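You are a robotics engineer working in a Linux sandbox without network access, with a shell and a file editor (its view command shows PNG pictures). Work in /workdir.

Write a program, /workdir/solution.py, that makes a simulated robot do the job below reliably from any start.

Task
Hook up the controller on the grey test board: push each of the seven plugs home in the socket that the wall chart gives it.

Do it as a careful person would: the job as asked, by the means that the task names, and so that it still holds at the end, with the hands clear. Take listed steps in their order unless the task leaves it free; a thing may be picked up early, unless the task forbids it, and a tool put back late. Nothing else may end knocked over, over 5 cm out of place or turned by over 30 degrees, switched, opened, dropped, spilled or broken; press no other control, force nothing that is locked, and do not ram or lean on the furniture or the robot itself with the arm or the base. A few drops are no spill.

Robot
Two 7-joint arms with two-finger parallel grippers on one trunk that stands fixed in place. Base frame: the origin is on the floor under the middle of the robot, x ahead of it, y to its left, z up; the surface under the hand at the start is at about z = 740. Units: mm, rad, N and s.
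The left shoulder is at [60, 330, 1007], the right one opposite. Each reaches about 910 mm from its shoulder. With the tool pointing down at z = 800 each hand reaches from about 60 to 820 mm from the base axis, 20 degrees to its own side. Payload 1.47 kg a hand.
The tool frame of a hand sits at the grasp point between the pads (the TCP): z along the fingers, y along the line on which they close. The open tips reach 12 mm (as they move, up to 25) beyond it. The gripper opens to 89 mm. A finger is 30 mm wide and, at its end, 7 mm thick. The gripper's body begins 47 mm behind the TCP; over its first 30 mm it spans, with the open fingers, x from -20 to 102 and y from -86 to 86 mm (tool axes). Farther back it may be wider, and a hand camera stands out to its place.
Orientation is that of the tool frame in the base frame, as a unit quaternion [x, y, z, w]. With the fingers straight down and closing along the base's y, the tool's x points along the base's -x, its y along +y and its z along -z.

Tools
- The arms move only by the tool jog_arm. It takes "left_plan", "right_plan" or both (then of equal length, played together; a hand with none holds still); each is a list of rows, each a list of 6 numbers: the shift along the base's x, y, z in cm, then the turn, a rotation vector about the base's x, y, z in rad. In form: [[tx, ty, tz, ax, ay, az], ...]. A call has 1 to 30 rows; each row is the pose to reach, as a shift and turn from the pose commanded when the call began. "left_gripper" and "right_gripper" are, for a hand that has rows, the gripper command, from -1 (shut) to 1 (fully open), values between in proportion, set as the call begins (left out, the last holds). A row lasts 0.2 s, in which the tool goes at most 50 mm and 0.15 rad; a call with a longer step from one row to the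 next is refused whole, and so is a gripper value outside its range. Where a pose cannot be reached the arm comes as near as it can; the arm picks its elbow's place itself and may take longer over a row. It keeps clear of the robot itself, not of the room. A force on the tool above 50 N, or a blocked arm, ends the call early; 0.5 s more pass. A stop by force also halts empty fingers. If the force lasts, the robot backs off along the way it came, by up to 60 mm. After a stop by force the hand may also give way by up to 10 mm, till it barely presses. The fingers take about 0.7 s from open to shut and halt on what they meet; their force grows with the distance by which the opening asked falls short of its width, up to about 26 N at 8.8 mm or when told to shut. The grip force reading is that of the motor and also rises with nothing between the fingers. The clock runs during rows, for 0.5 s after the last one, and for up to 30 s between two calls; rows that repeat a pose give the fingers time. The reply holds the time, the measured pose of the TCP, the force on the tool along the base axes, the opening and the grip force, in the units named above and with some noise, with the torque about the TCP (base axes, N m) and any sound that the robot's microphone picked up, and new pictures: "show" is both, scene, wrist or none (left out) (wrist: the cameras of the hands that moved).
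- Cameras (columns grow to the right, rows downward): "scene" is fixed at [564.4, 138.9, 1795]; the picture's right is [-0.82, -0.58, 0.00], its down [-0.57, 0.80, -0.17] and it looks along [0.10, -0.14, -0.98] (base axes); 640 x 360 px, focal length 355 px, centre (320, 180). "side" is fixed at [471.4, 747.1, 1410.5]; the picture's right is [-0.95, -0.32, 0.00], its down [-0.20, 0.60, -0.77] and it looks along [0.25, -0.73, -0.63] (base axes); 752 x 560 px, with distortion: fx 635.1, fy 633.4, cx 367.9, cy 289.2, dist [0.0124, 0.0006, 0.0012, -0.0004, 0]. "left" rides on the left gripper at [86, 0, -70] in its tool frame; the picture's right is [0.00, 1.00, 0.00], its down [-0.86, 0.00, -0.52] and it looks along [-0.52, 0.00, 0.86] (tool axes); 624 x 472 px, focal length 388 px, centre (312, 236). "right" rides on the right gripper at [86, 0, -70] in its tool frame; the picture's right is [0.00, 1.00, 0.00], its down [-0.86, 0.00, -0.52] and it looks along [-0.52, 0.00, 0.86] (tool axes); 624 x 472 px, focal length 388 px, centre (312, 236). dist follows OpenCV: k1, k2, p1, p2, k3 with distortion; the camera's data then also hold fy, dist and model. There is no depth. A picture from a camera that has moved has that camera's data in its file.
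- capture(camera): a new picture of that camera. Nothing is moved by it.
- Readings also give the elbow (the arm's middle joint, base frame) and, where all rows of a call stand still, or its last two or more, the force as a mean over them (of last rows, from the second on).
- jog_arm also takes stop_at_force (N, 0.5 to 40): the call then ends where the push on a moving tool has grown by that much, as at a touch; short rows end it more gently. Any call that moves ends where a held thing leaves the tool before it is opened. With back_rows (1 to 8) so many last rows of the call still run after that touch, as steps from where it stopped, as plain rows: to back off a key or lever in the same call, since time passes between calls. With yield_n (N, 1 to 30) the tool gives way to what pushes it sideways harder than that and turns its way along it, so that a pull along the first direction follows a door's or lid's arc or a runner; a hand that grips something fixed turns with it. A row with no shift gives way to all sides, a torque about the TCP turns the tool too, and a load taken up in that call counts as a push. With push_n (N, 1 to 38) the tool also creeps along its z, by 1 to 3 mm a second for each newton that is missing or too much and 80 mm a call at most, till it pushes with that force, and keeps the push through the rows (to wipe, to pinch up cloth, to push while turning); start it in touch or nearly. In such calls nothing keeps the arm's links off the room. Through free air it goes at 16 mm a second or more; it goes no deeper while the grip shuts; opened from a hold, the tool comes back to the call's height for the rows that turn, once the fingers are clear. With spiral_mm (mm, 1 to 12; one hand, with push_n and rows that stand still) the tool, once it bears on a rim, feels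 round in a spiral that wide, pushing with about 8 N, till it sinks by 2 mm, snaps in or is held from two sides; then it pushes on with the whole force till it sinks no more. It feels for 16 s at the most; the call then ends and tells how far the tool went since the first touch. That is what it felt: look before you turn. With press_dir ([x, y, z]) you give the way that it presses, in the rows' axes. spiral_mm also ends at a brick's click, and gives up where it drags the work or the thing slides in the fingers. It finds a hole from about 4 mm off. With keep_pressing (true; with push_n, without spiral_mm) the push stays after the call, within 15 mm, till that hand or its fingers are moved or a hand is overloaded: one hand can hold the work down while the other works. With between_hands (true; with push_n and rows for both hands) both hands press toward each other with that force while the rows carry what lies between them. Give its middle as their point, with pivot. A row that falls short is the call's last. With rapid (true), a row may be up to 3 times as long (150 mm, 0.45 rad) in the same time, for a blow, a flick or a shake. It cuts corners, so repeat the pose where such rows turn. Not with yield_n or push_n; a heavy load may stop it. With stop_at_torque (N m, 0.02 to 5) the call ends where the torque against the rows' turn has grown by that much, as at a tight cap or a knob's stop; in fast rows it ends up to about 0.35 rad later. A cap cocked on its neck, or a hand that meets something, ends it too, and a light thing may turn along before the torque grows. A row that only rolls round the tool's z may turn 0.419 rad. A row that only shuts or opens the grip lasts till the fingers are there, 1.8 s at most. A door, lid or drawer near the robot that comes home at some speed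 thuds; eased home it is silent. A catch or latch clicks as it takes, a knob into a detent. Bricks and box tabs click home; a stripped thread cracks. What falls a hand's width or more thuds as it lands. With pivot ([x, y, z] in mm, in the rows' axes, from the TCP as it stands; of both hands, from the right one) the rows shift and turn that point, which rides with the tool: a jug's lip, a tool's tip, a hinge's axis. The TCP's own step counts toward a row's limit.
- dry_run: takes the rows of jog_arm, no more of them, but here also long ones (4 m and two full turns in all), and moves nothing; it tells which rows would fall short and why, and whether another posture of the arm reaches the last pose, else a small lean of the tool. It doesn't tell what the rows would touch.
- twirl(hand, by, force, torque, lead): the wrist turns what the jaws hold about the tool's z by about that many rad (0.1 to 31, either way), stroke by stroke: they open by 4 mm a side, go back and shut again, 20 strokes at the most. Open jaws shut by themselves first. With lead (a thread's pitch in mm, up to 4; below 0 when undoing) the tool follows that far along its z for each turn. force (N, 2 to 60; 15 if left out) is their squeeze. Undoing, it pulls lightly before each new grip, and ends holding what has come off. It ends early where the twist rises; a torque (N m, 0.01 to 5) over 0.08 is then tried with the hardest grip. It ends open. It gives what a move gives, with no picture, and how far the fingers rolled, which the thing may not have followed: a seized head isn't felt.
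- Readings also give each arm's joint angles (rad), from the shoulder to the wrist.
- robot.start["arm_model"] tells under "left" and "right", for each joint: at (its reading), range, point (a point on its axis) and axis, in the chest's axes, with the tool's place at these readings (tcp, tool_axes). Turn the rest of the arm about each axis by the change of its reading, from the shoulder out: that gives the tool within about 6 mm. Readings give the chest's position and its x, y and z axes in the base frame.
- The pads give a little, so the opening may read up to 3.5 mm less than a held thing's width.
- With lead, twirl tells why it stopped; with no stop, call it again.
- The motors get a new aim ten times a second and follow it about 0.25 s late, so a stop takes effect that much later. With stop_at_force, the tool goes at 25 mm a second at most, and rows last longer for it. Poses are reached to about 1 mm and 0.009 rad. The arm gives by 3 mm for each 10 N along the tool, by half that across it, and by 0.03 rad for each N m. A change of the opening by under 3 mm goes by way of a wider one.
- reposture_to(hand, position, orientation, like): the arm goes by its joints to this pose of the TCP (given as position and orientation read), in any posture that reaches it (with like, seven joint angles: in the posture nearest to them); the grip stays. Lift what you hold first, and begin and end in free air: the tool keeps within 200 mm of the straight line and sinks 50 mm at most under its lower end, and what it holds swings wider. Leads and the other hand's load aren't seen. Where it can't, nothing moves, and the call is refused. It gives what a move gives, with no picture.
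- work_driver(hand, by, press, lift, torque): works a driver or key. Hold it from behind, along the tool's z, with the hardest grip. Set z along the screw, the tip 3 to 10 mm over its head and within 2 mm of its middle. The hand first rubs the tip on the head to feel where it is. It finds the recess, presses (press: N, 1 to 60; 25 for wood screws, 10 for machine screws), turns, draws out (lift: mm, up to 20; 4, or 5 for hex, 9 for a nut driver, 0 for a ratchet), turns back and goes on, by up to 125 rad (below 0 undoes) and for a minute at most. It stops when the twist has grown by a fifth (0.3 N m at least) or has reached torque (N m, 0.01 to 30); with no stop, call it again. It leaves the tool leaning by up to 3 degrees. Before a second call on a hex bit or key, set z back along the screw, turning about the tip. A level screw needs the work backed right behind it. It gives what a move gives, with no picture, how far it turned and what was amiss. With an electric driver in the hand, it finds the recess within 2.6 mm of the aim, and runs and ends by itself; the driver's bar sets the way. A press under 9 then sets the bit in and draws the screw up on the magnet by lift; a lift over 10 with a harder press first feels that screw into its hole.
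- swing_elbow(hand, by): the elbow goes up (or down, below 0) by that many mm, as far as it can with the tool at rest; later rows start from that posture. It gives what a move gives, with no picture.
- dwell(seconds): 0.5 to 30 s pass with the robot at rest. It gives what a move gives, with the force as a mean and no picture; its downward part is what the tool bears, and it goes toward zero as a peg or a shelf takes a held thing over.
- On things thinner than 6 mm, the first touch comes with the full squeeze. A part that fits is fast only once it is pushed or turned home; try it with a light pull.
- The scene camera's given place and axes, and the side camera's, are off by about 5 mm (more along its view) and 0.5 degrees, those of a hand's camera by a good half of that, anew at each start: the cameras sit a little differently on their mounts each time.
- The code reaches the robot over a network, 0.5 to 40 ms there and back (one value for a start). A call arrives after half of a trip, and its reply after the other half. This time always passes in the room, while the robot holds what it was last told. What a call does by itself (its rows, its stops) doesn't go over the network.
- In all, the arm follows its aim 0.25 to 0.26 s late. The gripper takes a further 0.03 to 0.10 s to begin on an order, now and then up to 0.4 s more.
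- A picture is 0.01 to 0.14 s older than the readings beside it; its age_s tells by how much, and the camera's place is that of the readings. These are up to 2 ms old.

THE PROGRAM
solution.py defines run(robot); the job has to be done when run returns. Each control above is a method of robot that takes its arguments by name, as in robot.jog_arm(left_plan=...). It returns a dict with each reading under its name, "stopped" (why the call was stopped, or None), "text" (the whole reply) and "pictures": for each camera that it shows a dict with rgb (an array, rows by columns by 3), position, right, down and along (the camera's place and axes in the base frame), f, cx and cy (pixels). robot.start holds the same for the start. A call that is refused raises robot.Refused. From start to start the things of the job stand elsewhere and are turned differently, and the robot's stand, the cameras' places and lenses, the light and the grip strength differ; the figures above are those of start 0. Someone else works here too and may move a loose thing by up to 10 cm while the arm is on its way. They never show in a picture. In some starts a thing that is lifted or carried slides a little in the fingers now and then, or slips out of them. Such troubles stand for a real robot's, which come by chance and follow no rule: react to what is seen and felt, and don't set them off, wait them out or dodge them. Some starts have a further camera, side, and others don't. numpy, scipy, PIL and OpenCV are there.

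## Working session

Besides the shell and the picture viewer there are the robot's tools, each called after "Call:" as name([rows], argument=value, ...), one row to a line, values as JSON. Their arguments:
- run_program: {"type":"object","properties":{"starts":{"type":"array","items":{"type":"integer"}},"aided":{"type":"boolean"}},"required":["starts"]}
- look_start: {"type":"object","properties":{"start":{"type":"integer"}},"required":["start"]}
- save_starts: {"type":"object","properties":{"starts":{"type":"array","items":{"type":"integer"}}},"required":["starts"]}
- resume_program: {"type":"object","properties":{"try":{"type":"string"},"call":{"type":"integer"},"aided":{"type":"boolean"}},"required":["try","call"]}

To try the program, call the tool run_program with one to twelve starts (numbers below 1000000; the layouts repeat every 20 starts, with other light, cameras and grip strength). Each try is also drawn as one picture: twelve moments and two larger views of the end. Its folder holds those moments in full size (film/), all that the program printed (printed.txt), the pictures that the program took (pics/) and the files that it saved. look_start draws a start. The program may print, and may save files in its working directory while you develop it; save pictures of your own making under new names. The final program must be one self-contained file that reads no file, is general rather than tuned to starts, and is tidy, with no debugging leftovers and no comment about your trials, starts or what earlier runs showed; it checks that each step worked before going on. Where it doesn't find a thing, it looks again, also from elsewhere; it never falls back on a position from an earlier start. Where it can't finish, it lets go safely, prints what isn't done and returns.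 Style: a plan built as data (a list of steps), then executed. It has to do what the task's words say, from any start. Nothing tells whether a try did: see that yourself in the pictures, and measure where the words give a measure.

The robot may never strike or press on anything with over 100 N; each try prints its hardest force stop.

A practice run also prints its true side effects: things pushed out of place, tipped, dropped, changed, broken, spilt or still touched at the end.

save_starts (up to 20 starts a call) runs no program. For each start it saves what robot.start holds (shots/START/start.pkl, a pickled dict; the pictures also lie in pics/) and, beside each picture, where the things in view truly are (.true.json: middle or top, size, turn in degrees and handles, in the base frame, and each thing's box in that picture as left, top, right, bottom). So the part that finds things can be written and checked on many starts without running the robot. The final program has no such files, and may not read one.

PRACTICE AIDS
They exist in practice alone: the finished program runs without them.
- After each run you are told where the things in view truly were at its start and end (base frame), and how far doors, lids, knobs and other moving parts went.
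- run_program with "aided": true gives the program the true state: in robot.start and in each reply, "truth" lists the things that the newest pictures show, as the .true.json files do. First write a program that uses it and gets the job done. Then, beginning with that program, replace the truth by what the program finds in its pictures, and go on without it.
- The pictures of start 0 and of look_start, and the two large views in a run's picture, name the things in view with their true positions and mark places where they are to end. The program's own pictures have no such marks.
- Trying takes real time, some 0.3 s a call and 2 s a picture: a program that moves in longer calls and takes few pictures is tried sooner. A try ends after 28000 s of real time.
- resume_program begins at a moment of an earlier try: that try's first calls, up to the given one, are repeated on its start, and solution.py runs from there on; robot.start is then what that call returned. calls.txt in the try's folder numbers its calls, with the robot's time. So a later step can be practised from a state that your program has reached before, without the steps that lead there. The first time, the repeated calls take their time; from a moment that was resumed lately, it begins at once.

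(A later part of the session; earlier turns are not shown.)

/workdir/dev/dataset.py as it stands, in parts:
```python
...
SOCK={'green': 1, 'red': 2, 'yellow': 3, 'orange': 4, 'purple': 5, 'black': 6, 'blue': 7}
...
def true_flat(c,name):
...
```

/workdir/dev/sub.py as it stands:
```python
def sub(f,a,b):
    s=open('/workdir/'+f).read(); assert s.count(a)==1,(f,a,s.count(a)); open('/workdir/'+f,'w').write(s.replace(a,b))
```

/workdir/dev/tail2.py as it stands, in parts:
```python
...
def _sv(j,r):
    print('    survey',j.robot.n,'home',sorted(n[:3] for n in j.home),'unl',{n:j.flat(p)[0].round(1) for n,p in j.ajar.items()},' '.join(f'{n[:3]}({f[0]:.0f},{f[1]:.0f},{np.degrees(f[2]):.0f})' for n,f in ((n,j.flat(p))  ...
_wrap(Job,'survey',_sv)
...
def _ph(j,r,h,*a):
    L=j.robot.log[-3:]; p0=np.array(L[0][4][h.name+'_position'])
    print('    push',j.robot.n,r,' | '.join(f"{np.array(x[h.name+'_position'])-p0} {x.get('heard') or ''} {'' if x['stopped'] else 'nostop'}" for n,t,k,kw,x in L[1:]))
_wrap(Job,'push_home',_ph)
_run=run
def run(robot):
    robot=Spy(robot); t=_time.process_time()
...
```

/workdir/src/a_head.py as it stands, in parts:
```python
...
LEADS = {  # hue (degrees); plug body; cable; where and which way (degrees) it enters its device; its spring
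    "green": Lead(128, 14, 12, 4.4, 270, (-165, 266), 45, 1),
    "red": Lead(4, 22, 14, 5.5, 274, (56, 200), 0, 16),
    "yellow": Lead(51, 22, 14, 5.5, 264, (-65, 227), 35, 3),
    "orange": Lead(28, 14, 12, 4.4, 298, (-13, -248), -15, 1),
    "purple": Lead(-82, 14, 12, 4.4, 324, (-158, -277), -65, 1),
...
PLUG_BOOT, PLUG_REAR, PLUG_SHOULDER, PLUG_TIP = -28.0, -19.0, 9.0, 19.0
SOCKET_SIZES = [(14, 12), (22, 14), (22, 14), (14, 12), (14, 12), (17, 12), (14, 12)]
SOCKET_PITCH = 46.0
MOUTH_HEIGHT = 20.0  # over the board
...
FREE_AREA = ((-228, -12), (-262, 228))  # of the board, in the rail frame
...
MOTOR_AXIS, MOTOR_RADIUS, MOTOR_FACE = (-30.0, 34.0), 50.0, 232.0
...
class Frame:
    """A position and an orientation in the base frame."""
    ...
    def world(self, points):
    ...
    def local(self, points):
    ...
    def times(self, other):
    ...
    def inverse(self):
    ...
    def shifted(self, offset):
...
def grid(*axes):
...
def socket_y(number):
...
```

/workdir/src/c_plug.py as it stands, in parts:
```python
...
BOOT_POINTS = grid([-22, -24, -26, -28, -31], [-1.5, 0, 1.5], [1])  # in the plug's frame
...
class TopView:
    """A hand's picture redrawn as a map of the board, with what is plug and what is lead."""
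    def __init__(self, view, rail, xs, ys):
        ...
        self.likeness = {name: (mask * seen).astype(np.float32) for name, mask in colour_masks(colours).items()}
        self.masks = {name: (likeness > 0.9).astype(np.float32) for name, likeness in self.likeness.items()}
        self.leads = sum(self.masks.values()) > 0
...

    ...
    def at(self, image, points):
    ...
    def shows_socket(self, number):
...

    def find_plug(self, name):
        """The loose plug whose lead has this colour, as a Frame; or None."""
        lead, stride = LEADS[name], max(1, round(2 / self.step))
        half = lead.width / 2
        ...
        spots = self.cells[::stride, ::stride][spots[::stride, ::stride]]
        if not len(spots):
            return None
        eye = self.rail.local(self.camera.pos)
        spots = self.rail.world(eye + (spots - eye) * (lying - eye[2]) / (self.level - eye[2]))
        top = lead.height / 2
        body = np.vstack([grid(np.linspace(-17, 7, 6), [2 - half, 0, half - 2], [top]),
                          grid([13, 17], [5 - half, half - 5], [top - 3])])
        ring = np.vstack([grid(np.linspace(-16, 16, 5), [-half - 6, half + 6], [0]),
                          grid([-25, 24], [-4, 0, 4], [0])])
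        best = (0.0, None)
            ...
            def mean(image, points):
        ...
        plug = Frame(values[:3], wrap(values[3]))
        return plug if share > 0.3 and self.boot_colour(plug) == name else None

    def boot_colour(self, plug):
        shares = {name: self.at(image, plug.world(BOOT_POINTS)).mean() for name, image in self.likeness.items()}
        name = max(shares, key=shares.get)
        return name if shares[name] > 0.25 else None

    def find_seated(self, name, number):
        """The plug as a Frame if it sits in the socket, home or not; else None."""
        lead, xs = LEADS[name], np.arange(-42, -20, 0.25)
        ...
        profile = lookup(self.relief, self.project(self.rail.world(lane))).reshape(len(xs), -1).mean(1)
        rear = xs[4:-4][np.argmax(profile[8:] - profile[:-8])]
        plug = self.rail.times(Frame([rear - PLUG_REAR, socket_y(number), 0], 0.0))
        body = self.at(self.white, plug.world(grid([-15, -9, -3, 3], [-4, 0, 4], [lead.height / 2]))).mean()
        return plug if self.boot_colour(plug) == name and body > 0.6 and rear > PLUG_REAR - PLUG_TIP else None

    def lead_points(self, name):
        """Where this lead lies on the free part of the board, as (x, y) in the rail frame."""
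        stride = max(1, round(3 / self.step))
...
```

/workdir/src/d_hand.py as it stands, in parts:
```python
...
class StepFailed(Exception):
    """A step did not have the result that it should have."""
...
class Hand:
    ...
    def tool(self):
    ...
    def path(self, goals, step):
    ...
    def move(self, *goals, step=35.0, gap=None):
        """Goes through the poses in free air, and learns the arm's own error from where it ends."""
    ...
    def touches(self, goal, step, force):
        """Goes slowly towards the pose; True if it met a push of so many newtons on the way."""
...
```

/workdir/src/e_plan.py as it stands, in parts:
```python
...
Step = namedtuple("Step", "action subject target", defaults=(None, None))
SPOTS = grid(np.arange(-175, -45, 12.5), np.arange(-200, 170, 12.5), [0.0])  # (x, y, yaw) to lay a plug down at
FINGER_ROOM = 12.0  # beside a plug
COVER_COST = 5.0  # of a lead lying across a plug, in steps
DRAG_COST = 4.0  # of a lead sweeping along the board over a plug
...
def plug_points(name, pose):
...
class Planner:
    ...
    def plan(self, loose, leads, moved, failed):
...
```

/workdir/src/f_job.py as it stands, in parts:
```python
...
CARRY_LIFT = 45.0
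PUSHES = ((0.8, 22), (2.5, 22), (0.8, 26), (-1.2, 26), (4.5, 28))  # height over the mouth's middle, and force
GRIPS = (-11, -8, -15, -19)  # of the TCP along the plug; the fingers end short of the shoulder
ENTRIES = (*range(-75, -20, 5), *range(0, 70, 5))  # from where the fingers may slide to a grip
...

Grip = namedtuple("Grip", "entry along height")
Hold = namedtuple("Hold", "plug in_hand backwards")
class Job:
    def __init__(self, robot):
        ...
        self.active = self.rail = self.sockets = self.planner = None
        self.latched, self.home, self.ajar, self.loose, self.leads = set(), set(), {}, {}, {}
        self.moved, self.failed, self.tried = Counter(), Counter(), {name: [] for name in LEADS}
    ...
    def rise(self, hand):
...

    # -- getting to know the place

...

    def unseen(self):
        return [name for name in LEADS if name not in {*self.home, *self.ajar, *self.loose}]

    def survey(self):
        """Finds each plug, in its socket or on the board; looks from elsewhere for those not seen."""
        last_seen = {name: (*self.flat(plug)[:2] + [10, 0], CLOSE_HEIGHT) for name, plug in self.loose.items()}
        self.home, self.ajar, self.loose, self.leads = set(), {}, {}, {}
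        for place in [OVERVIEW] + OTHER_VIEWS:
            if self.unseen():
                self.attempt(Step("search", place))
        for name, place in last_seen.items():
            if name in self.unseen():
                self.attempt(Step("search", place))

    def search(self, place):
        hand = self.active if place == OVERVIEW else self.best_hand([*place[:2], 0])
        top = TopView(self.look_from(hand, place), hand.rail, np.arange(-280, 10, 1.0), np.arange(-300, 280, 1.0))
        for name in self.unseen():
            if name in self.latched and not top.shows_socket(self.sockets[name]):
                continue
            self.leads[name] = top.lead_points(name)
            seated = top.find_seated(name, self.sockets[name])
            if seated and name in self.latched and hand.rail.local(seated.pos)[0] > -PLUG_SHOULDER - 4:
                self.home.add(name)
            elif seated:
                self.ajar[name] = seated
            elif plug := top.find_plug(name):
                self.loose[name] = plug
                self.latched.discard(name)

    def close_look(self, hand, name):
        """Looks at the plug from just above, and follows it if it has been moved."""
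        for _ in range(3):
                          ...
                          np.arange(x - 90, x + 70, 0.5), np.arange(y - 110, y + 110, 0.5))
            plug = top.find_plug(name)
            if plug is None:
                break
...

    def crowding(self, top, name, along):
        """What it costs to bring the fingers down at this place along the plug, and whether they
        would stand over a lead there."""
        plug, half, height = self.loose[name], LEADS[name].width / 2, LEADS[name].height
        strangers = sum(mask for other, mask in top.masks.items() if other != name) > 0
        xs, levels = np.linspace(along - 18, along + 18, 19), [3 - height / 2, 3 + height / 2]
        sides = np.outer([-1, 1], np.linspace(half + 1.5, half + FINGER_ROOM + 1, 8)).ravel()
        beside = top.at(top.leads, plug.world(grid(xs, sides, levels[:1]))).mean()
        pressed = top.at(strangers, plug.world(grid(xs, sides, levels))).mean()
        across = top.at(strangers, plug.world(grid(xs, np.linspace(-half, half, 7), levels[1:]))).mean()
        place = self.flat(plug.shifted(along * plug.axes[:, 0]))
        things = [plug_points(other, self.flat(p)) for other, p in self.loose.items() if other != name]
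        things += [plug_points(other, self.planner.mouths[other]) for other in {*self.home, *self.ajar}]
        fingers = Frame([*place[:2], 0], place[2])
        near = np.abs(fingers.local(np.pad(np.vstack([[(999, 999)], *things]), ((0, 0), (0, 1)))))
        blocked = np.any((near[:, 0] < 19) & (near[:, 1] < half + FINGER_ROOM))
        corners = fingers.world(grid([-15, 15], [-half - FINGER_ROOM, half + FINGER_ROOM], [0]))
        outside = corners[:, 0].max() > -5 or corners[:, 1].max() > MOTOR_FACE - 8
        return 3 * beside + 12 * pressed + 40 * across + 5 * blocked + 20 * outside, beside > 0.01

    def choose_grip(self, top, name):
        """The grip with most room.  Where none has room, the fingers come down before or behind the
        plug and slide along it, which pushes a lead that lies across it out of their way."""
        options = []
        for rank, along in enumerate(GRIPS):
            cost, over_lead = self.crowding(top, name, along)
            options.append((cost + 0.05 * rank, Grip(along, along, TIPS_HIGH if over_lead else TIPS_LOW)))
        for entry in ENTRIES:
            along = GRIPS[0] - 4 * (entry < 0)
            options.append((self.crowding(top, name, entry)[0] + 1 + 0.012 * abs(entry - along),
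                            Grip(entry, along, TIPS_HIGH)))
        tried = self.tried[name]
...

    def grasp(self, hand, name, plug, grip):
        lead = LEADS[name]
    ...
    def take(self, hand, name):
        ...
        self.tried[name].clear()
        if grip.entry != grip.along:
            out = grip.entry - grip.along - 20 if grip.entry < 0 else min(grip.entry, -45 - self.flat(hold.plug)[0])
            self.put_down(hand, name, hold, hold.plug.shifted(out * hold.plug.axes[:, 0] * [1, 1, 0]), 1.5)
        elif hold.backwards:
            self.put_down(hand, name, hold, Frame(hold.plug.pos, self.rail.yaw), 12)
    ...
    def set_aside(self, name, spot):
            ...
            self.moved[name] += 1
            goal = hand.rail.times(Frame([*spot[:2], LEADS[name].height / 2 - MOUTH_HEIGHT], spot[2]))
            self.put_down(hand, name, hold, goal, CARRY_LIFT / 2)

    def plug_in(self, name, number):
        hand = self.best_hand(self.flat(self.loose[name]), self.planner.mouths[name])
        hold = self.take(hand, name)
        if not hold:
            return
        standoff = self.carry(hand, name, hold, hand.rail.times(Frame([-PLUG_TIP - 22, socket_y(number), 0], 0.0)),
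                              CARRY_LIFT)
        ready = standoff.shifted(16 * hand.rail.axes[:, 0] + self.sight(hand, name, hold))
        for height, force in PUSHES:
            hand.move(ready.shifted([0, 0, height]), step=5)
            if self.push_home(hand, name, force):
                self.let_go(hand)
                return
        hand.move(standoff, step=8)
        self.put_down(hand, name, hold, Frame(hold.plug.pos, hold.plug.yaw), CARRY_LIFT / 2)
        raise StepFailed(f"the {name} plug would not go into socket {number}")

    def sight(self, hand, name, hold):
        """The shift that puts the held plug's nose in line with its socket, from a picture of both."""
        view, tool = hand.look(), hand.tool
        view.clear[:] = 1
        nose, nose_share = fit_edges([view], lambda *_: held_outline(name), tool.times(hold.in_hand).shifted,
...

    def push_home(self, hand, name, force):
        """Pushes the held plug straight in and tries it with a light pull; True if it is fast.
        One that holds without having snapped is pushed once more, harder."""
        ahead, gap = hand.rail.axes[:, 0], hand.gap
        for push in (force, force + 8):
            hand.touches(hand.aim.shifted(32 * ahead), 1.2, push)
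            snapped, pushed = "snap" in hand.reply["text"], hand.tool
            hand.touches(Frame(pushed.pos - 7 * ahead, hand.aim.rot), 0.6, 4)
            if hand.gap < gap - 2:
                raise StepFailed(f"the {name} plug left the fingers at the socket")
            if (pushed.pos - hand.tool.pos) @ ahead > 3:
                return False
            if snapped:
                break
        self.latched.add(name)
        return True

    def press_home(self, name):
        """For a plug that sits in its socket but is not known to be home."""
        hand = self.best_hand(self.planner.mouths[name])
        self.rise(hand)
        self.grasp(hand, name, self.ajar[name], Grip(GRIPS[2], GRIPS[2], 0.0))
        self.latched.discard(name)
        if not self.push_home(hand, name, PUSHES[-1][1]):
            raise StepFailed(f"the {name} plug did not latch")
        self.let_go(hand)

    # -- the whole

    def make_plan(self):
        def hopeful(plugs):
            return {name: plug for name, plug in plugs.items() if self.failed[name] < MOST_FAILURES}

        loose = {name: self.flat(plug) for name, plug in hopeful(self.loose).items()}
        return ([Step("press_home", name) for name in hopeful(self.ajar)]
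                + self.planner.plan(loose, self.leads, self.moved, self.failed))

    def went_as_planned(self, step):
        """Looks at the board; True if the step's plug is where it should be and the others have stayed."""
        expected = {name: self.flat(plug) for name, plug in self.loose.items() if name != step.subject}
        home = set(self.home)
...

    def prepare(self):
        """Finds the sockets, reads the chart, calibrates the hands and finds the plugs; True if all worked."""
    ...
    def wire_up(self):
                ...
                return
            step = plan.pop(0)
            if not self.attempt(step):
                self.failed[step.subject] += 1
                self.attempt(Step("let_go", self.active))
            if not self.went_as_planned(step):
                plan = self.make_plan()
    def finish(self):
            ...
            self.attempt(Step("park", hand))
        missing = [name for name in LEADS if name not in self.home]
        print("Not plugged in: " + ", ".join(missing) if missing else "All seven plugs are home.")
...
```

View /tmp/m.png

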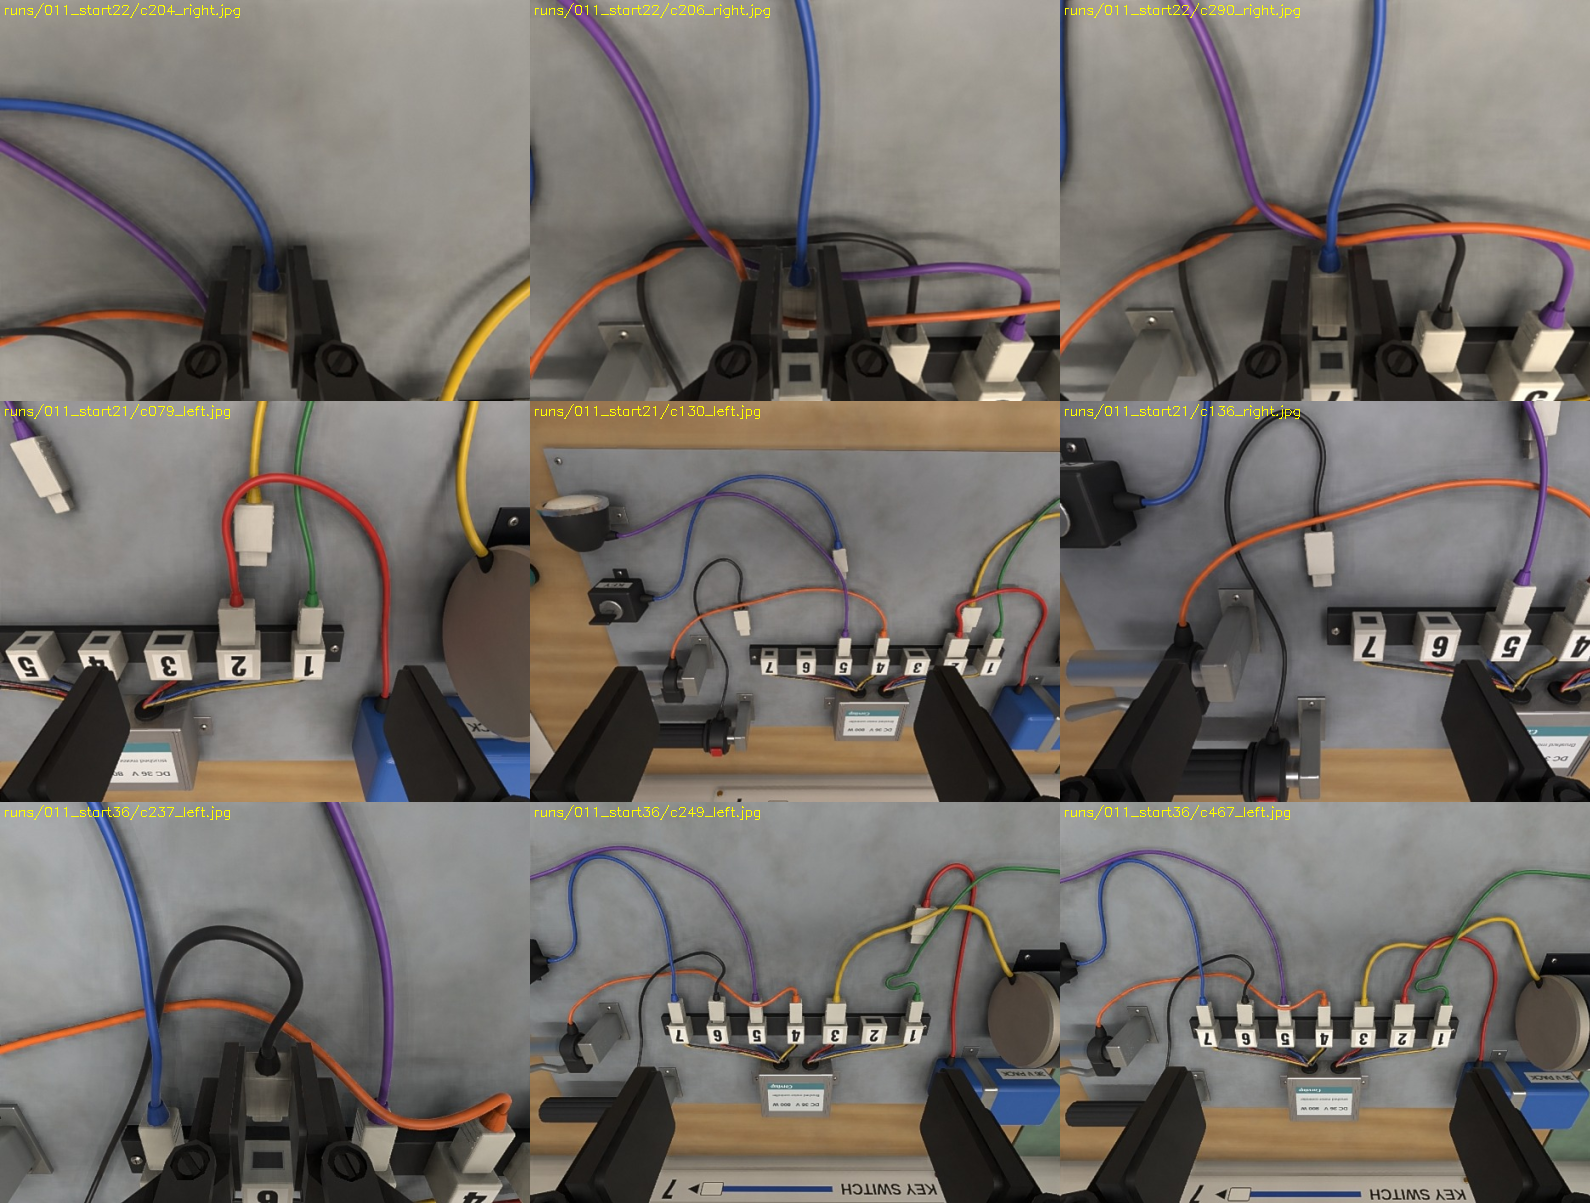

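```bash
cd /workdir && python - <<'EOF'
import sys,re; sys.path.insert(0,'dev')
from sub import sub
f='src/c_plug.py'
sub(f,'''        self.masks = {name: (likeness > 0.9)''','''        self.likeness["black"][xs > FREE_AREA[0][1]] = 0
        self.masks = {name: (likeness > 0.9)''')
sub(f,'''    def find_plug(self, name):
        """The loose plug whose lead has this colour, as a Frame; or None."""
''','''    def find_plug(self, name, known):
        """The loose plug whose lead has this colour, as a Frame; or None.  `known` holds the
        places of the plugs that have been found already."""
''')
sub(f,'''        if not len(spots):
            return None
        eye = self.rail.local(self.camera.pos)
        spots = self.rail.world(eye + (spots - eye) * (lying - eye[2]) / (self.level - eye[2]))
''','''        eye = self.rail.local(self.camera.pos)
        spots = self.rail.world(eye + (spots - eye) * (lying - eye[2]) / (self.level - eye[2]))
        for other in known.values():
            spots = spots[np.linalg.norm(spots - other.pos, axis=1) > 12]
        if not len(spots):
            return None
''')
sub(f,"return plug if share > 0.3 and self.boot_colour(plug) == name else None","return plug if share > 0.3 and self.boot_colour(plug, set(LEADS) - set(known)) == name else None")
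sub(f,'''    def boot_colour(self, plug):
        shares = {name: self.at(image, plug.world(BOOT_POINTS)).mean() for name, image in self.likeness.items()}
        name = max(shares, key=shares.get)
        return name if shares[name] > 0.25 else None
''','''    def boot_colour(self, plug, names):
        shares = {name: self.at(self.likeness[name], plug.world(BOOT_POINTS)).mean() for name in names}
        name = max(shares, key=shares.get)
        return name if shares[name] > 0.2 else None
''')
sub(f,'''        """The plug as a Frame if it sits in the socket, home or not; else None."""''','''        """The plug that sits in this socket, home or not, as a Frame; or None."""''')
sub(f,"return plug if self.boot_colour(plug) == name and body > 0.6 and rear > PLUG_REAR - PLUG_TIP else None","return plug if body > 0.55 and rear > PLUG_REAR - PLUG_TIP else None")

f='src/f_job.py'
s=open(f).read()
a=s.index('    def unseen(self'); b=s.index('    def close_look(self')
s=s[:a]+'''    def unseen(self):
        """Black comes last, as shadows and dark parts can look like its lead."""
        return sorted((name for name in LEADS if name not in {**self.seated, **self.loose}), key="black".__eq__)

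    def home(self):
        return self.latched & set(self.seated)

    def survey(self):
        """Finds each plug, in its socket or on the board; looks from elsewhere for those not seen."""
        last_seen = {name: (*self.flat(plug)[:2] + [10, 0], CLOSE_HEIGHT) for name, plug in self.loose.items()}
        self.seated, self.loose, self.leads = {}, {}, {}
        for place in [OVERVIEW] + OTHER_VIEWS:
            if self.unseen():
                self.attempt(Step("search", place))
        for name, place in last_seen.items():
            if name in self.unseen():
                self.attempt(Step("search", place))

    def search(self, place):
        hand = self.active if place == OVERVIEW else self.best_hand([*place[:2], 0])
        top = TopView(self.look_from(hand, place), hand.rail, np.arange(-280, 10, 1.0), np.arange(-300, 280, 1.0))
        for name in self.unseen():
            self.leads[name] = top.lead_points(name)
            if name in self.offered and (plug := top.find_seated(name, self.sockets[name])):
                self.seated[name] = plug
        for name in self.unseen():
            if name not in self.latched or top.shows_socket(self.sockets[name]):
                if plug := top.find_plug(name, {**self.seated, **self.loose}):
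                    self.loose[name] = plug
                    self.latched.discard(name)

'''+s[b:]
a=s.index('    def plug_in(self'); b=s.index('    def sight(self')
s=s[:a]+'''    def plug_in(self, name, number):
        hand = self.best_hand(self.flat(self.loose[name]), self.planner.mouths[name])
        hold = self.take(hand, name)
        if hold:
            self.carry(hand, name, hold, hand.rail.times(Frame([STANDOFF, socket_y(number), 0], 0.0)), CARRY_LIFT)
            self.insert(hand, name, hold, Frame(hold.plug.pos, hold.plug.yaw))

    def insert(self, hand, name, hold, resting_place):
        """Takes the plug from the standoff home; if it will not go, lays it down at the resting place."""
        self.offered.add(name)
        standoff = hand.aim
        ready = standoff.shifted(16 * hand.rail.axes[:, 0] + self.sight(hand, name, hold))
        for height, force in PUSHES:
            hand.move(ready.shifted([0, 0, height]), step=5)
            if self.push_home(hand, name, force):
                return
        hand.move(standoff, step=8)
        self.put_down(hand, name, hold, resting_place, CARRY_LIFT / 2)
        raise StepFailed(f"the {name} plug would not go into socket {self.sockets[name]}")

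'''+s[b:]
a=s.index('    def push_home(self'); b=s.index('    def prepare(self')
s=s[:a]+'''    def push_home(self, hand, name, force):
        """Pushes the held plug straight in and tries it with a light pull; if it is fast, lets go and
        returns True.  One that has not snapped may be only wedged, and is tried a little harder."""
        ahead, gap = hand.rail.axes[:, 0], hand.gap
        hand.touches(hand.aim.shifted(32 * ahead), 1.2, force)
        snapped, pushed = "snap" in hand.reply["text"], hand.tool
        hand.touches(Frame(pushed.pos - 9 * ahead, hand.aim.rot), 0.6, 4 if snapped else 10)
        if hand.gap < gap - 2:
            raise StepFailed(f"the {name} plug left the fingers at the socket")
        if (pushed.pos - hand.tool.pos) @ ahead > 4:
            return False
        self.latched.add(name)
        self.let_go(hand)
        return True

    def press_home(self, name, number):
        """For a plug that sits in its socket but is not home."""
        hand, plug = self.best_hand(self.planner.mouths[name]), self.seated[name]
        self.rise(hand)
        plug = hand.rail.times(Frame([self.flat(plug)[0], socket_y(number), 0], 0.0))
        hold = self.grasp(hand, name, plug, Grip(GRIPS[2], GRIPS[2], 0.0, 0))
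        if not self.push_home(hand, name, PUSHES[-1][1]):
            hand.move(hand.rail.times(Frame([STANDOFF, socket_y(number), 0], 0.0)).times(hold.in_hand.inverse()), step=5)
            self.insert(hand, name, hold, self.lying(hand, name, [-100, socket_y(number), 0]))

    def inspect(self):
        """Looks down on the row from steeply above, where it shows if a plug stands proud."""
        unchecked = self.home()
        for y in (0, 90, -90):
            if unchecked:
                hand = self.best_hand([-30, y, 0])
                top = TopView(self.look_from(hand, (-30, y, OVERVIEW[2])), hand.rail,
                              np.arange(-110, 10, 0.5), np.arange(-190, 190, 0.5))
                for name in [name for name in unchecked if top.shows_socket(self.sockets[name])]:
                    unchecked.remove(name)
                    plug = top.find_seated(name, self.sockets[name])
                    if not plug or hand.rail.local(plug.pos)[0] < -PLUG_SHOULDER - MOST_PROUD:
                        self.latched.remove(name)
                        self.failed[name] += 2

    # -- the whole

    def make_plan(self):
        hopeful = [name for name in LEADS if self.failed[name] < MOST_FAILURES and name not in self.home()]
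        loose = {name: self.flat(self.loose[name]) for name in hopeful if name in self.loose}
        return ([Step("press_home", name, self.sockets[name]) for name in hopeful if name in self.seated]
                + self.planner.plan(loose, self.leads, self.moved, self.failed) + [Step("inspect")])

    def went_as_planned(self, step, home):
        """Looks at the board; True if the step's plug is where it should be and the others have stayed."""
        expected = {name: self.flat(plug) for name, plug in self.loose.items() if name != step.subject}
        if step.action == "set_aside":
            expected[step.subject] = step.target
        elif step.subject:
            home = home | {step.subject}
        self.survey()
        return (home == self.home() and set(expected) == set(self.loose)
                and all(np.linalg.norm((self.flat(self.loose[name]) - pose) * [1, 1, 30]) < 10
                        for name, pose in expected.items()))

'''+s[b:]
open(f,'w').write(s)
sub(f,'''            step = plan.pop(0)
''','''            step, home = plan.pop(0), self.home()
''')
sub(f,"if not self.went_as_planned(step):","if not self.went_as_planned(step, home):")
sub(f,"if name not in self.home]","if name not in self.home()]")
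sub(f,"self.latched, self.home, self.ajar, self.loose, self.leads = set(), set(), {}, {}, {}","self.offered, self.latched, self.seated, self.loose, self.leads = set(), set(), {}, {}, {}")
sub(f,"for other in {*self.home, *self.ajar}]","for other in self.seated]")
sub(f,"plug = top.find_plug(name)\n","plug = top.find_plug(name, self.seated)\n")
sub(f,'''            goal = hand.rail.times(Frame([*spot[:2], LEADS[name].height / 2 - MOUTH_HEIGHT], spot[2]))
            self.put_down(hand, name, hold, goal, CARRY_LIFT / 2)
''','''            self.put_down(hand, name, hold, self.lying(hand, name, spot), CARRY_LIFT / 2)
''')
sub(f,'''    # -- getting to know''','''    @staticmethod
    def lying(hand, name, pose):
        return hand.rail.times(Frame([*pose[:2], LEADS[name].height / 2 - MOUTH_HEIGHT], pose[2]))

    # -- getting to know''')
sub(f,'''PUSHES = ((0.8, 22), (2.5, 22), (0.8, 26), (-1.2, 26), (4.5, 28))  # height over the mouth's middle, and force
''','''STANDOFF = -41.0  # of a plug that is sighted before it goes in
PUSHES = ((0.8, 22), (2.5, 24), (-1.2, 26), (4.5, 28), (-3.0, 28))  # height over the mouth's middle, and force
MOST_PROUD = 2.8  # how far out of its socket a plug that is home may seem
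''')
sub(f,'"entry along height"','"entry along height draw"')
s=open(f).read()
a=s.index('    def crowding(self'); b=s.index('    def grasp(self')
s=s[:a]+'''    def crowding(self, top, name, along):
        """What it costs to bring the fingers down at this place along the plug."""
        plug, half = self.loose[name], LEADS[name].width / 2
        beside, pressed, across = top.leads_at(name, plug, along - 18, along + 18)
        place = self.flat(plug.shifted(along * plug.axes[:, 0]))
        fingers = Frame([*place[:2], 0], place[2])
        others = [plug_points(other, self.flat(frame)) for other, frame in {**self.seated, **self.loose}.items()
                  if other != name]
        near = np.abs(fingers.local(np.pad(np.vstack([[(999, 999)], *others]), ((0, 0), (0, 1)))))
        blocked = np.any((near[:, 0] < 19) & (near[:, 1] < half + FINGER_ROOM))
        corners = fingers.world(grid([-15, 15], [-half - FINGER_ROOM, half + FINGER_ROOM], [0]))
        outside = corners[:, 0].max() > -5 or corners[:, 1].max() > MOTOR_FACE - 8
        return 3 * beside + 12 * pressed + 40 * across + 5 * blocked + 20 * outside

    def choose_grip(self, top, name):
        """The grip with most room.  Where none has room, the fingers come down before or behind the
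        plug and slide along it, which pushes a lead that lies across it out of their way."""
        plug, tried, options = self.loose[name], self.tried[name], []
        draw = -35 * (top.leads_at(name, plug, 0, PLUG_TIP)[2] > 0.05)
        for rank, along in enumerate(GRIPS):
            height = TIPS_HIGH if top.leads_at(name, plug, along - 17, along + 17)[0] > 0.01 else TIPS_LOW
            options.append((0.1 * rank, Grip(along, along, height, draw)))
        for entry in ENTRIES:
            along, draw = (GRIPS[2], entry - 5) if entry < 0 else (GRIPS[0], min(entry, -45 - self.flat(plug)[0]))
            options.append((1 + 0.012 * abs(entry - along), Grip(entry, along, TIPS_HIGH, draw)))
        _, grip = min((cost + self.crowding(top, name, grip.entry) + 0.9 * sum(abs(grip.entry - e) < 6 for e in tried),
                       grip) for cost, grip in options)
        tried.append(grip.entry)
        return grip

'''+s[b:]
open(f,'w').write(s)
sub(f,'''        if grip.entry != grip.along:
            out = grip.entry - grip.along - 20 if grip.entry < 0 else min(grip.entry, -45 - self.flat(hold.plug)[0])
            self.put_down(hand, name, hold, hold.plug.shifted(out * hold.plug.axes[:, 0] * [1, 1, 0]), 1.5)
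''','''        if abs(grip.draw) > 5:
            self.put_down(hand, name, hold, hold.plug.shifted(grip.draw * hold.plug.axes[:, 0] * [1, 1, 0]), 1.5)
''')
sub('src/c_plug.py','''    def lead_points(self, name):
''','''    def leads_at(self, name, plug, start, end):
        """For this stretch of a plug: how much of the room for the fingers beside it is taken by any
        lead and by the other plugs' leads, and how much of its top is covered by those."""
        half, height = LEADS[name].width / 2, LEADS[name].height
        strangers = sum(mask for other, mask in self.masks.items() if other != name) > 0
        xs, low, high = np.arange(start, end + 1, 2), 3 - height / 2, 3 + height / 2
        sides = np.outer([-1, 1], np.linspace(half + 1.5, half + FINGER_ROOM + 1, 8)).ravel()
        return (self.at(self.leads, plug.world(grid(xs, sides, [low]))).mean(),
                self.at(strangers, plug.world(grid(xs, sides, [low, high]))).mean(),
                self.at(strangers, plug.world(grid(xs, np.linspace(-half, half, 7), [high]))).mean())

    def lead_points(self, name):
''')
sub('src/e_plan.py',"FINGER_ROOM = 12.0  # beside a plug\n","")
sub('src/a_head.py',"SOCKET_SIZES =","FINGER_ROOM = 12.0  # that an open finger needs beside a plug\nSOCKET_SIZES =")
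f='dev/tail2.py'
sub(f,"sorted(n[:3] for n in j.home),'unl',{n:j.flat(p)[0].round(1) for n,p in j.ajar.items()}","sorted(n[:3] for n in j.home()),'unl',{n:float(j.flat(p)[0].round(1)) for n,p in j.seated.items() if n not in j.latched}")
sub(f,"L=j.robot.log[-3:]; p0","L=j.robot.log[-5:-2] if r else j.robot.log[-3:]; p0")
s=open(f).read()
s=s.replace("_run=run\n","""_fs=TopView.find_seated
def fs(self,n,k):
    r=_fs(self,n,k)
    if self.step==0.5: print('    seat',n,None if r is None else self.rail.local(r.pos)[0].round(1))
    return r
TopView.find_seated=fs
_run=run
""")
open(f,'w').write(s)
EOF
cat dev/t_find.py dev/dataset.py
```

```text
exec(open('/workdir/dev/dataset.py').read())
from multiprocessing import Pool
def one(c):
    rail=Frame(*c['rail']); v=mkview(c); out=[]
    flat=lambda p:np.array([p.pos[0]-rail.pos[0],p.pos[1]-rail.pos[1],np.degrees(p.yaw)])
    if is_survey(c):
        top=TopView(v,rail,np.arange(-280,10,1.0),np.arange(-300,280,1.0))
        for name,number in SOCK.items():
            t=true_flat(c,name); s=top.find_seated(name,number); p=None if s else top.find_plug(name)
            vis=t is not None and top.at(top.clear,rail.times(Frame(t[:3],np.radians(t[3]))).world(grid([-33,0,9 if t[0]>-12 else 19],[-8,8],[5]))).min()>0
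            out.append(('survey',c['run'],c['n'],name,t,vis,s and flat(s),p and flat(p)))
    else:
        name=c['tag'].split(':')[1]; t=true_flat(c,name)
        if t is not None and t[0]<-12:
            x,y=t[:2]
            top=TopView(v,rail,np.arange(x-90,x+70,0.5),np.arange(y-110,y+110,0.5)); p=top.find_plug(name)
            out.append(('close',c['run'],c['n'],name,t,True,None,p and flat(p)))
    return out
if __name__=='__main__':
    C=[c for c in allcaps(*sys.argv[2:3]) if (is_survey(c) and sys.argv[1]!='close') or (is_close(c) and sys.argv[1]!='survey')]
    with Pool(2) as P: R=[r for o in P.map(one,C) for r in o]
    E={'survey':[],'close':[],'seat':[]}
    for kind,run,n,name,t,vis,s,p in R:
        tag=f'{kind} {run} {n} {name} true {t}'
        if s is not None:
            if t is None or t[0]<-20: print('FALSE SEAT',tag,s)
            else: E['seat'].append([s[0]-t[0]])
        elif p is not None:
            if t is None: print('UNLISTED',tag,p); continue
            e=p-t[[0,1,3]]; e[2]=(e[2]+180)%360-180
            if np.abs(e[:2]).max()>(2.5 if kind=='close' else 4) or abs(e[2])>(3 if kind=='close' else 8): print('OFF',tag,e,vis)
            E[kind].append(e)
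        elif vis: print('MISS',tag)
    for k,e in E.items():
        if e: print(k,len(e),'mean',np.mean(e,0),'std',np.std(e,0),'min',np.min(e,0),'max',np.max(e,0))
exec(open('/workdir/dev/load.py').read())
import os
from layouts import RAILY
SOCK={'green': 1, 'red': 2, 'yellow': 3, 'orange': 4, 'purple': 5, 'black': 6, 'blue': 7}
def build(d):
    f=d+'/ds.pkl'
    if os.path.exists(f): return pickle.load(open(f,'rb'))
    L=pickle.load(open(d+'/log.pkl','rb')); s=int(d.split('start')[-1])%20
    pngs=sorted(p for p in glob.glob(d+'/pics/*.png') if not os.path.basename(p).startswith('000'))
    caps=[];last={}
    for n,tag,k,kw,r in L:
        if k=='capture':
            h=kw['camera']; caps.append(dict(n=n,tag=tag,h=h,tool=(last[h+'_position'],last[h+'_orientation']),gap=last[h+'_finger_gap'],truth={t['name'].split()[0]:t for t in r.get('truth') or [] if t['name'].endswith('lead plug')}))
        elif 'left_position' in r or 'right_position' in r: last.update(r)
    assert len(pngs)==len(caps),(d,len(pngs),len(caps))
    for c,p in zip(caps,pngs): c['png']=p; c['Y']=RAILY.get(s,40); c['run']=os.path.basename(d)
    for h in('left','right'):
        cal=[c for c in caps if c['tag']=='calibrate:'+h and c['h']==h][-4:]
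        rail,mount,share=calibrate([mkview(c,None) for c in cal],Frame([698,RAILY.get(s,40),764],0.),763.9)
        for c in caps:
            if c['h']==h: c['rail']=(rail.pos,rail.yaw); c['mount']=mount
    pickle.dump(caps,open(f,'wb')); return caps
def mkview(c,mount='own'):
    v=View(loadpic(c['png']),c['mount'] if isinstance(mount,str) else mount); v.hide_fingers(Frame(c['tool'][0],Rot.from_quat(c['tool'][1])),c['gap']); return v
def true_flat(c,name):
    t=c['truth'].get(name)
    return None if t is None else np.array([t['centre'][0]-698,t['centre'][1]-c['Y'],t['centre'][2]-764,(t['yaw']+180)%180-90])
def allcaps(pat='/workdir/runs/00[89]_*'):
    return [c for d in sorted(glob.glob(pat)) for c in build(d)]
def is_survey(c): return c['tool'][0][2]>1000 and not c['tag'].startswith(('find','read','calib'))
def is_close(c): return 860<c['tool'][0][2]<890 and c['gap']>80 and not c['tag'].startswith(('find','read','calib'))
```

```bash
cd /workdir && python - <<'EOF'
import sys,re; sys.path.insert(0,'dev')
from sub import sub
f='src/c_plug.py'
sub(f,'''        rear = xs[4:-4][np.argmax(profile[8:] - profile[:-8])]
''','''        rise = profile[8:] - profile[:-8]
        rear = xs[4:-4][rise.argmax()]
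''')
sub(f,"return plug if body > 0.55 and rear > PLUG_REAR - PLUG_TIP else None","return plug if body > 0.55 and rise.max() > 8 and rear > PLUG_REAR - PLUG_TIP else None")
f='dev/t_find.py'
sub(f,'''        for name,number in SOCK.items():
            t=true_flat(c,name); s=top.find_seated(name,number); p=None if s else top.find_plug(name)
''','''        S={n:top.find_seated(n,k) for n,k in SOCK.items()}; known={n:s for n,s in S.items() if s}
        for name in sorted(SOCK,key='black'.__eq__):
            t=true_flat(c,name); s=S[name]; p=None if s else top.find_plug(name,known)
            if p: known[name]=p
''')
sub(f,"p=top.find_plug(name)\n","p=top.find_plug(name,{n:Frame(rail.world([-9,socket_y(k),0]),0.) for n,k in SOCK.items() if true_flat(c,n) is not None and true_flat(c,n)[0]>-16})\n")
sub(f,"        name=c['tag'].split(':')[1]; t=true_flat(c,name)","        name=c['tag'].split(':')[1]; t=true_flat(c,name) if name in SOCK else None")
EOF
time python dev/t_find.py all '/workdir/runs/01[01]_*' > /tmp/tf.txt; wc -l /tmp/tf.txt; awk '{print $1,$2,$3,$5}' /tmp/tf.txt | sort | uniq -c | sort -rn | head -40; tail -3 /tmp/tf.txt
```

```text
124 /tmp/tf.txt
     32 MISS survey 011_start28 black
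     14 OFF survey 011_start21 black
     14 MISS survey 011_start21 black
     10 OFF survey 011_start28 black
      8 OFF survey 010_start2 black
      6 MISS survey 011_start21 yellow
      6 MISS survey 010_start2 black
      6 MISS close 011_start28 black
      4 OFF survey 011_start21 yellow
      3 OFF survey 010_start2 blue
      3 MISS close 011_start21 black
      2 OFF close 011_start36 black
      2 MISS survey 011_start22 green
      1 survey 1285 mean -0.31
      1 seat 1781 mean std
      1 close 119 mean -0.3
      1 OFF survey 011_start36 black
      1 OFF survey 011_start28 blue
      1 OFF survey 011_start22 yellow
      1 OFF survey 011_start22 green
      1 OFF survey 011_start21 blue
      1 OFF survey 010_start9 yellow
      1 OFF survey 010_start8 black
      1 OFF close 011_start36 red
      1 OFF close 011_start28 black
      1 OFF close 011_start22 green
      1 MISS survey 011_start22 yellow
survey 1285 mean [-0.6  -0.31 -0.11] std [3.65 0.91 3.42] min [-72.38 -11.41 -63.71] max [10.19  7.76 18.1 ]
close 119 mean [-0.19 -0.3  -0.05] std [0.8  0.38 0.97] min [-4.79 -1.18 -5.83] max [4.99 0.7  3.94]
seat 1781 mean [-0.57] std [1.14] min [-4.72] max [6.65]
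real	4m0.370s
user	6m41.099s
sys	0m18.398s
```

```bash
cd /workdir && grep -v "^survey\|^seat\|^close" /tmp/tf.txt | awk 'NR%3==0' | cut -c1-170 | head -45; cat dev/show_find.py
```

```text
OFF survey 010_start2 297 black true [ -71. -155.  -12.  -34.] [ 4.36 -5.05 -0.38] True
MISS survey 010_start2 335 black true [ -71. -155.  -12.  -34.]
OFF survey 010_start2 378 black true [ -71. -155.  -12.  -34.] [ 3.98 -2.1   8.52] True
OFF survey 010_start2 400 black true [ -71. -155.  -12.  -34.] [ 4.98 -3.17  8.34] True
OFF survey 010_start2 422 black true [ -71. -155.  -12.  -34.] [ 4.91 -2.95  8.12] True
OFF survey 010_start8 193 black true [ -9. -92.   1.   0.] [-3.75 -9.29 -4.76] False
MISS survey 011_start21 90 yellow true [-45. 103. -13.   0.]
OFF survey 011_start21 110 black true [ -38. -169.  -14.    4.] [-7.48 -1.18  2.82] True
OFF survey 011_start21 130 blue true [-116.  -56.  -14.   11.] [-1.16  1.27 11.98] True
OFF survey 011_start21 138 black true [ -38. -169.  -14.    4.] [-9.55 -1.33 -4.28] True
OFF survey 011_start21 170 yellow true [-45. 103. -13.   0.] [ 0.81  2.32 10.83] True
MISS survey 011_start21 186 yellow true [-35. 103. -13.   4.]
OFF survey 011_start21 194 black true [ -38. -169.  -14.    4.] [-6.62 -1.47 -4.88] True
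OFF survey 011_start21 212 yellow true [-26. 107. -13.   8.] [10.19 -0.39 -5.23] True
OFF survey 011_start21 222 black true [ -38. -169.  -14.    4.] [-8.81 -0.99 -0.52] True
MISS survey 011_start21 242 black true [ -38. -169.  -14.    4.]
MISS survey 011_start21 266 black true [ -38. -169.  -14.    4.]
MISS survey 011_start21 300 black true [ -38. -169.  -14.    4.]
MISS survey 011_start21 314 black true [ -38. -169.  -14.    4.]
OFF survey 011_start21 344 black true [ -38. -169.  -14.    4.] [-8.64 -1.29 -5.17] True
MISS survey 011_start22 105 green true [-61. 124. -13.  12.]
MISS survey 011_start22 115 yellow true [-173.  112.  -13.  -41.]
OFF survey 011_start28 235 blue true [-68. -68. -14.  11.] [4.05 0.89 0.36] True
OFF survey 011_start28 259 black true [ -47. -138.  -14.   -3.] [-6.51 -0.31 -0.16] True
OFF survey 011_start28 292 black true [ -47. -138.  -14.   -3.] [-6.37  0.26  0.19] True
OFF survey 011_start28 329 black true [ -47. -138.  -14.   -3.] [-6.26 -0.15 -0.95] True
MISS survey 011_start28 355 black true [ -47. -138.  -14.   -3.]
MISS survey 011_start28 372 black true [ -47. -138.  -14.   -3.]
MISS survey 011_start28 383 black true [ -47. -138.  -14.   -3.]
MISS close 011_start28 397 black true [ -47. -138.  -14.   -3.]
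MISS survey 011_start28 416 black true [ -47. -138.  -14.   -3.]
MISS survey 011_start28 427 black true [ -47. -138.  -14.   -3.]
MISS survey 011_start28 443 black true [ -47. -138.  -14.   -3.]
MISS survey 011_start28 454 black true [ -47. -138.  -14.   -3.]
MISS survey 011_start28 468 black true [ -47. -138.  -14.   -3.]
MISS survey 011_start28 479 black true [ -47. -138.  -14.   -3.]
MISS survey 011_start28 496 black true [ -47. -138.  -14.   -3.]
MISS close 011_start28 509 black true [ -47. -138.  -14.   -3.]
MISS survey 011_start28 520 black true [ -47. -138.  -14.   -3.]
OFF close 011_start36 230 black true [ -57. -111.  -11.  -56.] [ 1.58  0.7  -5.83] True
exec(open('/workdir/dev/dataset.py').read())
ims=[]
for spec in sys.argv[1:]:
    run,n,name=spec.split(':'); c=[c for c in build('/workdir/runs/'+run) if c['n']==int(n)][0]
    rail=Frame(*c['rail']); v=mkview(c); t=true_flat(c,name); x,y=t[:2]
    top=TopView(v,rail,np.arange(-280,10,1.0),np.arange(-300,280,1.0)) if is_survey(c) else TopView(v,rail,np.arange(x-90,x+70,0.5),np.arange(y-110,y+110,0.5))
    p=top.find_plug(name); print(spec,t,p and (p.pos-rail.pos,np.degrees(p.yaw)))
    cells=grid(np.arange(x-55,x+45,0.25),np.arange(y-45,y+45,0.25),[top.level]).reshape(400,360,3); W=rail.world(cells)
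    rgb,_=v.resample(v.rgb,W); a=rgb[...,::-1].astype('uint8').copy()
    b=cv2.cvtColor(np.clip(lookup(top.relief,top.project(W)),0,255).astype('uint8'),cv2.COLOR_GRAY2BGR); b[top.at(top.masks[name],W)>0]=(0,160,0)
    if p:
        u=(top.project(p.world(plug_outline(name,top,p)[:,:3]))[:,::-1]*top.step+top.corner-[x-55,y-45])*4
        for i,j in u: cv2.circle(b,(int(j),int(i)),1,(0,0,255),-1)
    ims+=[a,b]
mont(ims,4,'/tmp/m.png')
```

```bash
cd /workdir && sed -i 's/p=top.find_plug(name);/p=top.find_plug(name,{n:Frame(rail.world([-9,socket_y(k),0]),0.) for n,k in SOCK.items() if true_flat(c,n) is not None and true_flat(c,n)[0]>-16});/' dev/show_find.py && python dev/show_find.py 011_start21:110:black 011_start21:136:black 011_start28:355:black 011_start28:259:black 011_start21:90:yellow 011_start22:115:yellow
```

```text
011_start21:110:black [ -38. -169.  -14.    4.] (array([ -45.48, -170.18,  -14.  ]), np.float64(6.820161960075807))
011_start21:136:black [ -38. -169.  -14.    4.] (array([ -37.85, -169.45,  -14.  ]), np.float64(3.8461811361481244))
011_start28:355:black [ -47. -138.  -14.   -3.] None
011_start28:259:black [ -47. -138.  -14.   -3.] (array([ -53.51, -138.31,  -14.  ]), np.float64(-3.1551595710581353))
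011_start21:90:yellow [-45. 103. -13.   0.] (array([-45.25, 103.01, -13.  ]), np.float64(0.5728003161535149))
011_start22:115:yellow [-173.  112.  -13.  -41.] None
```

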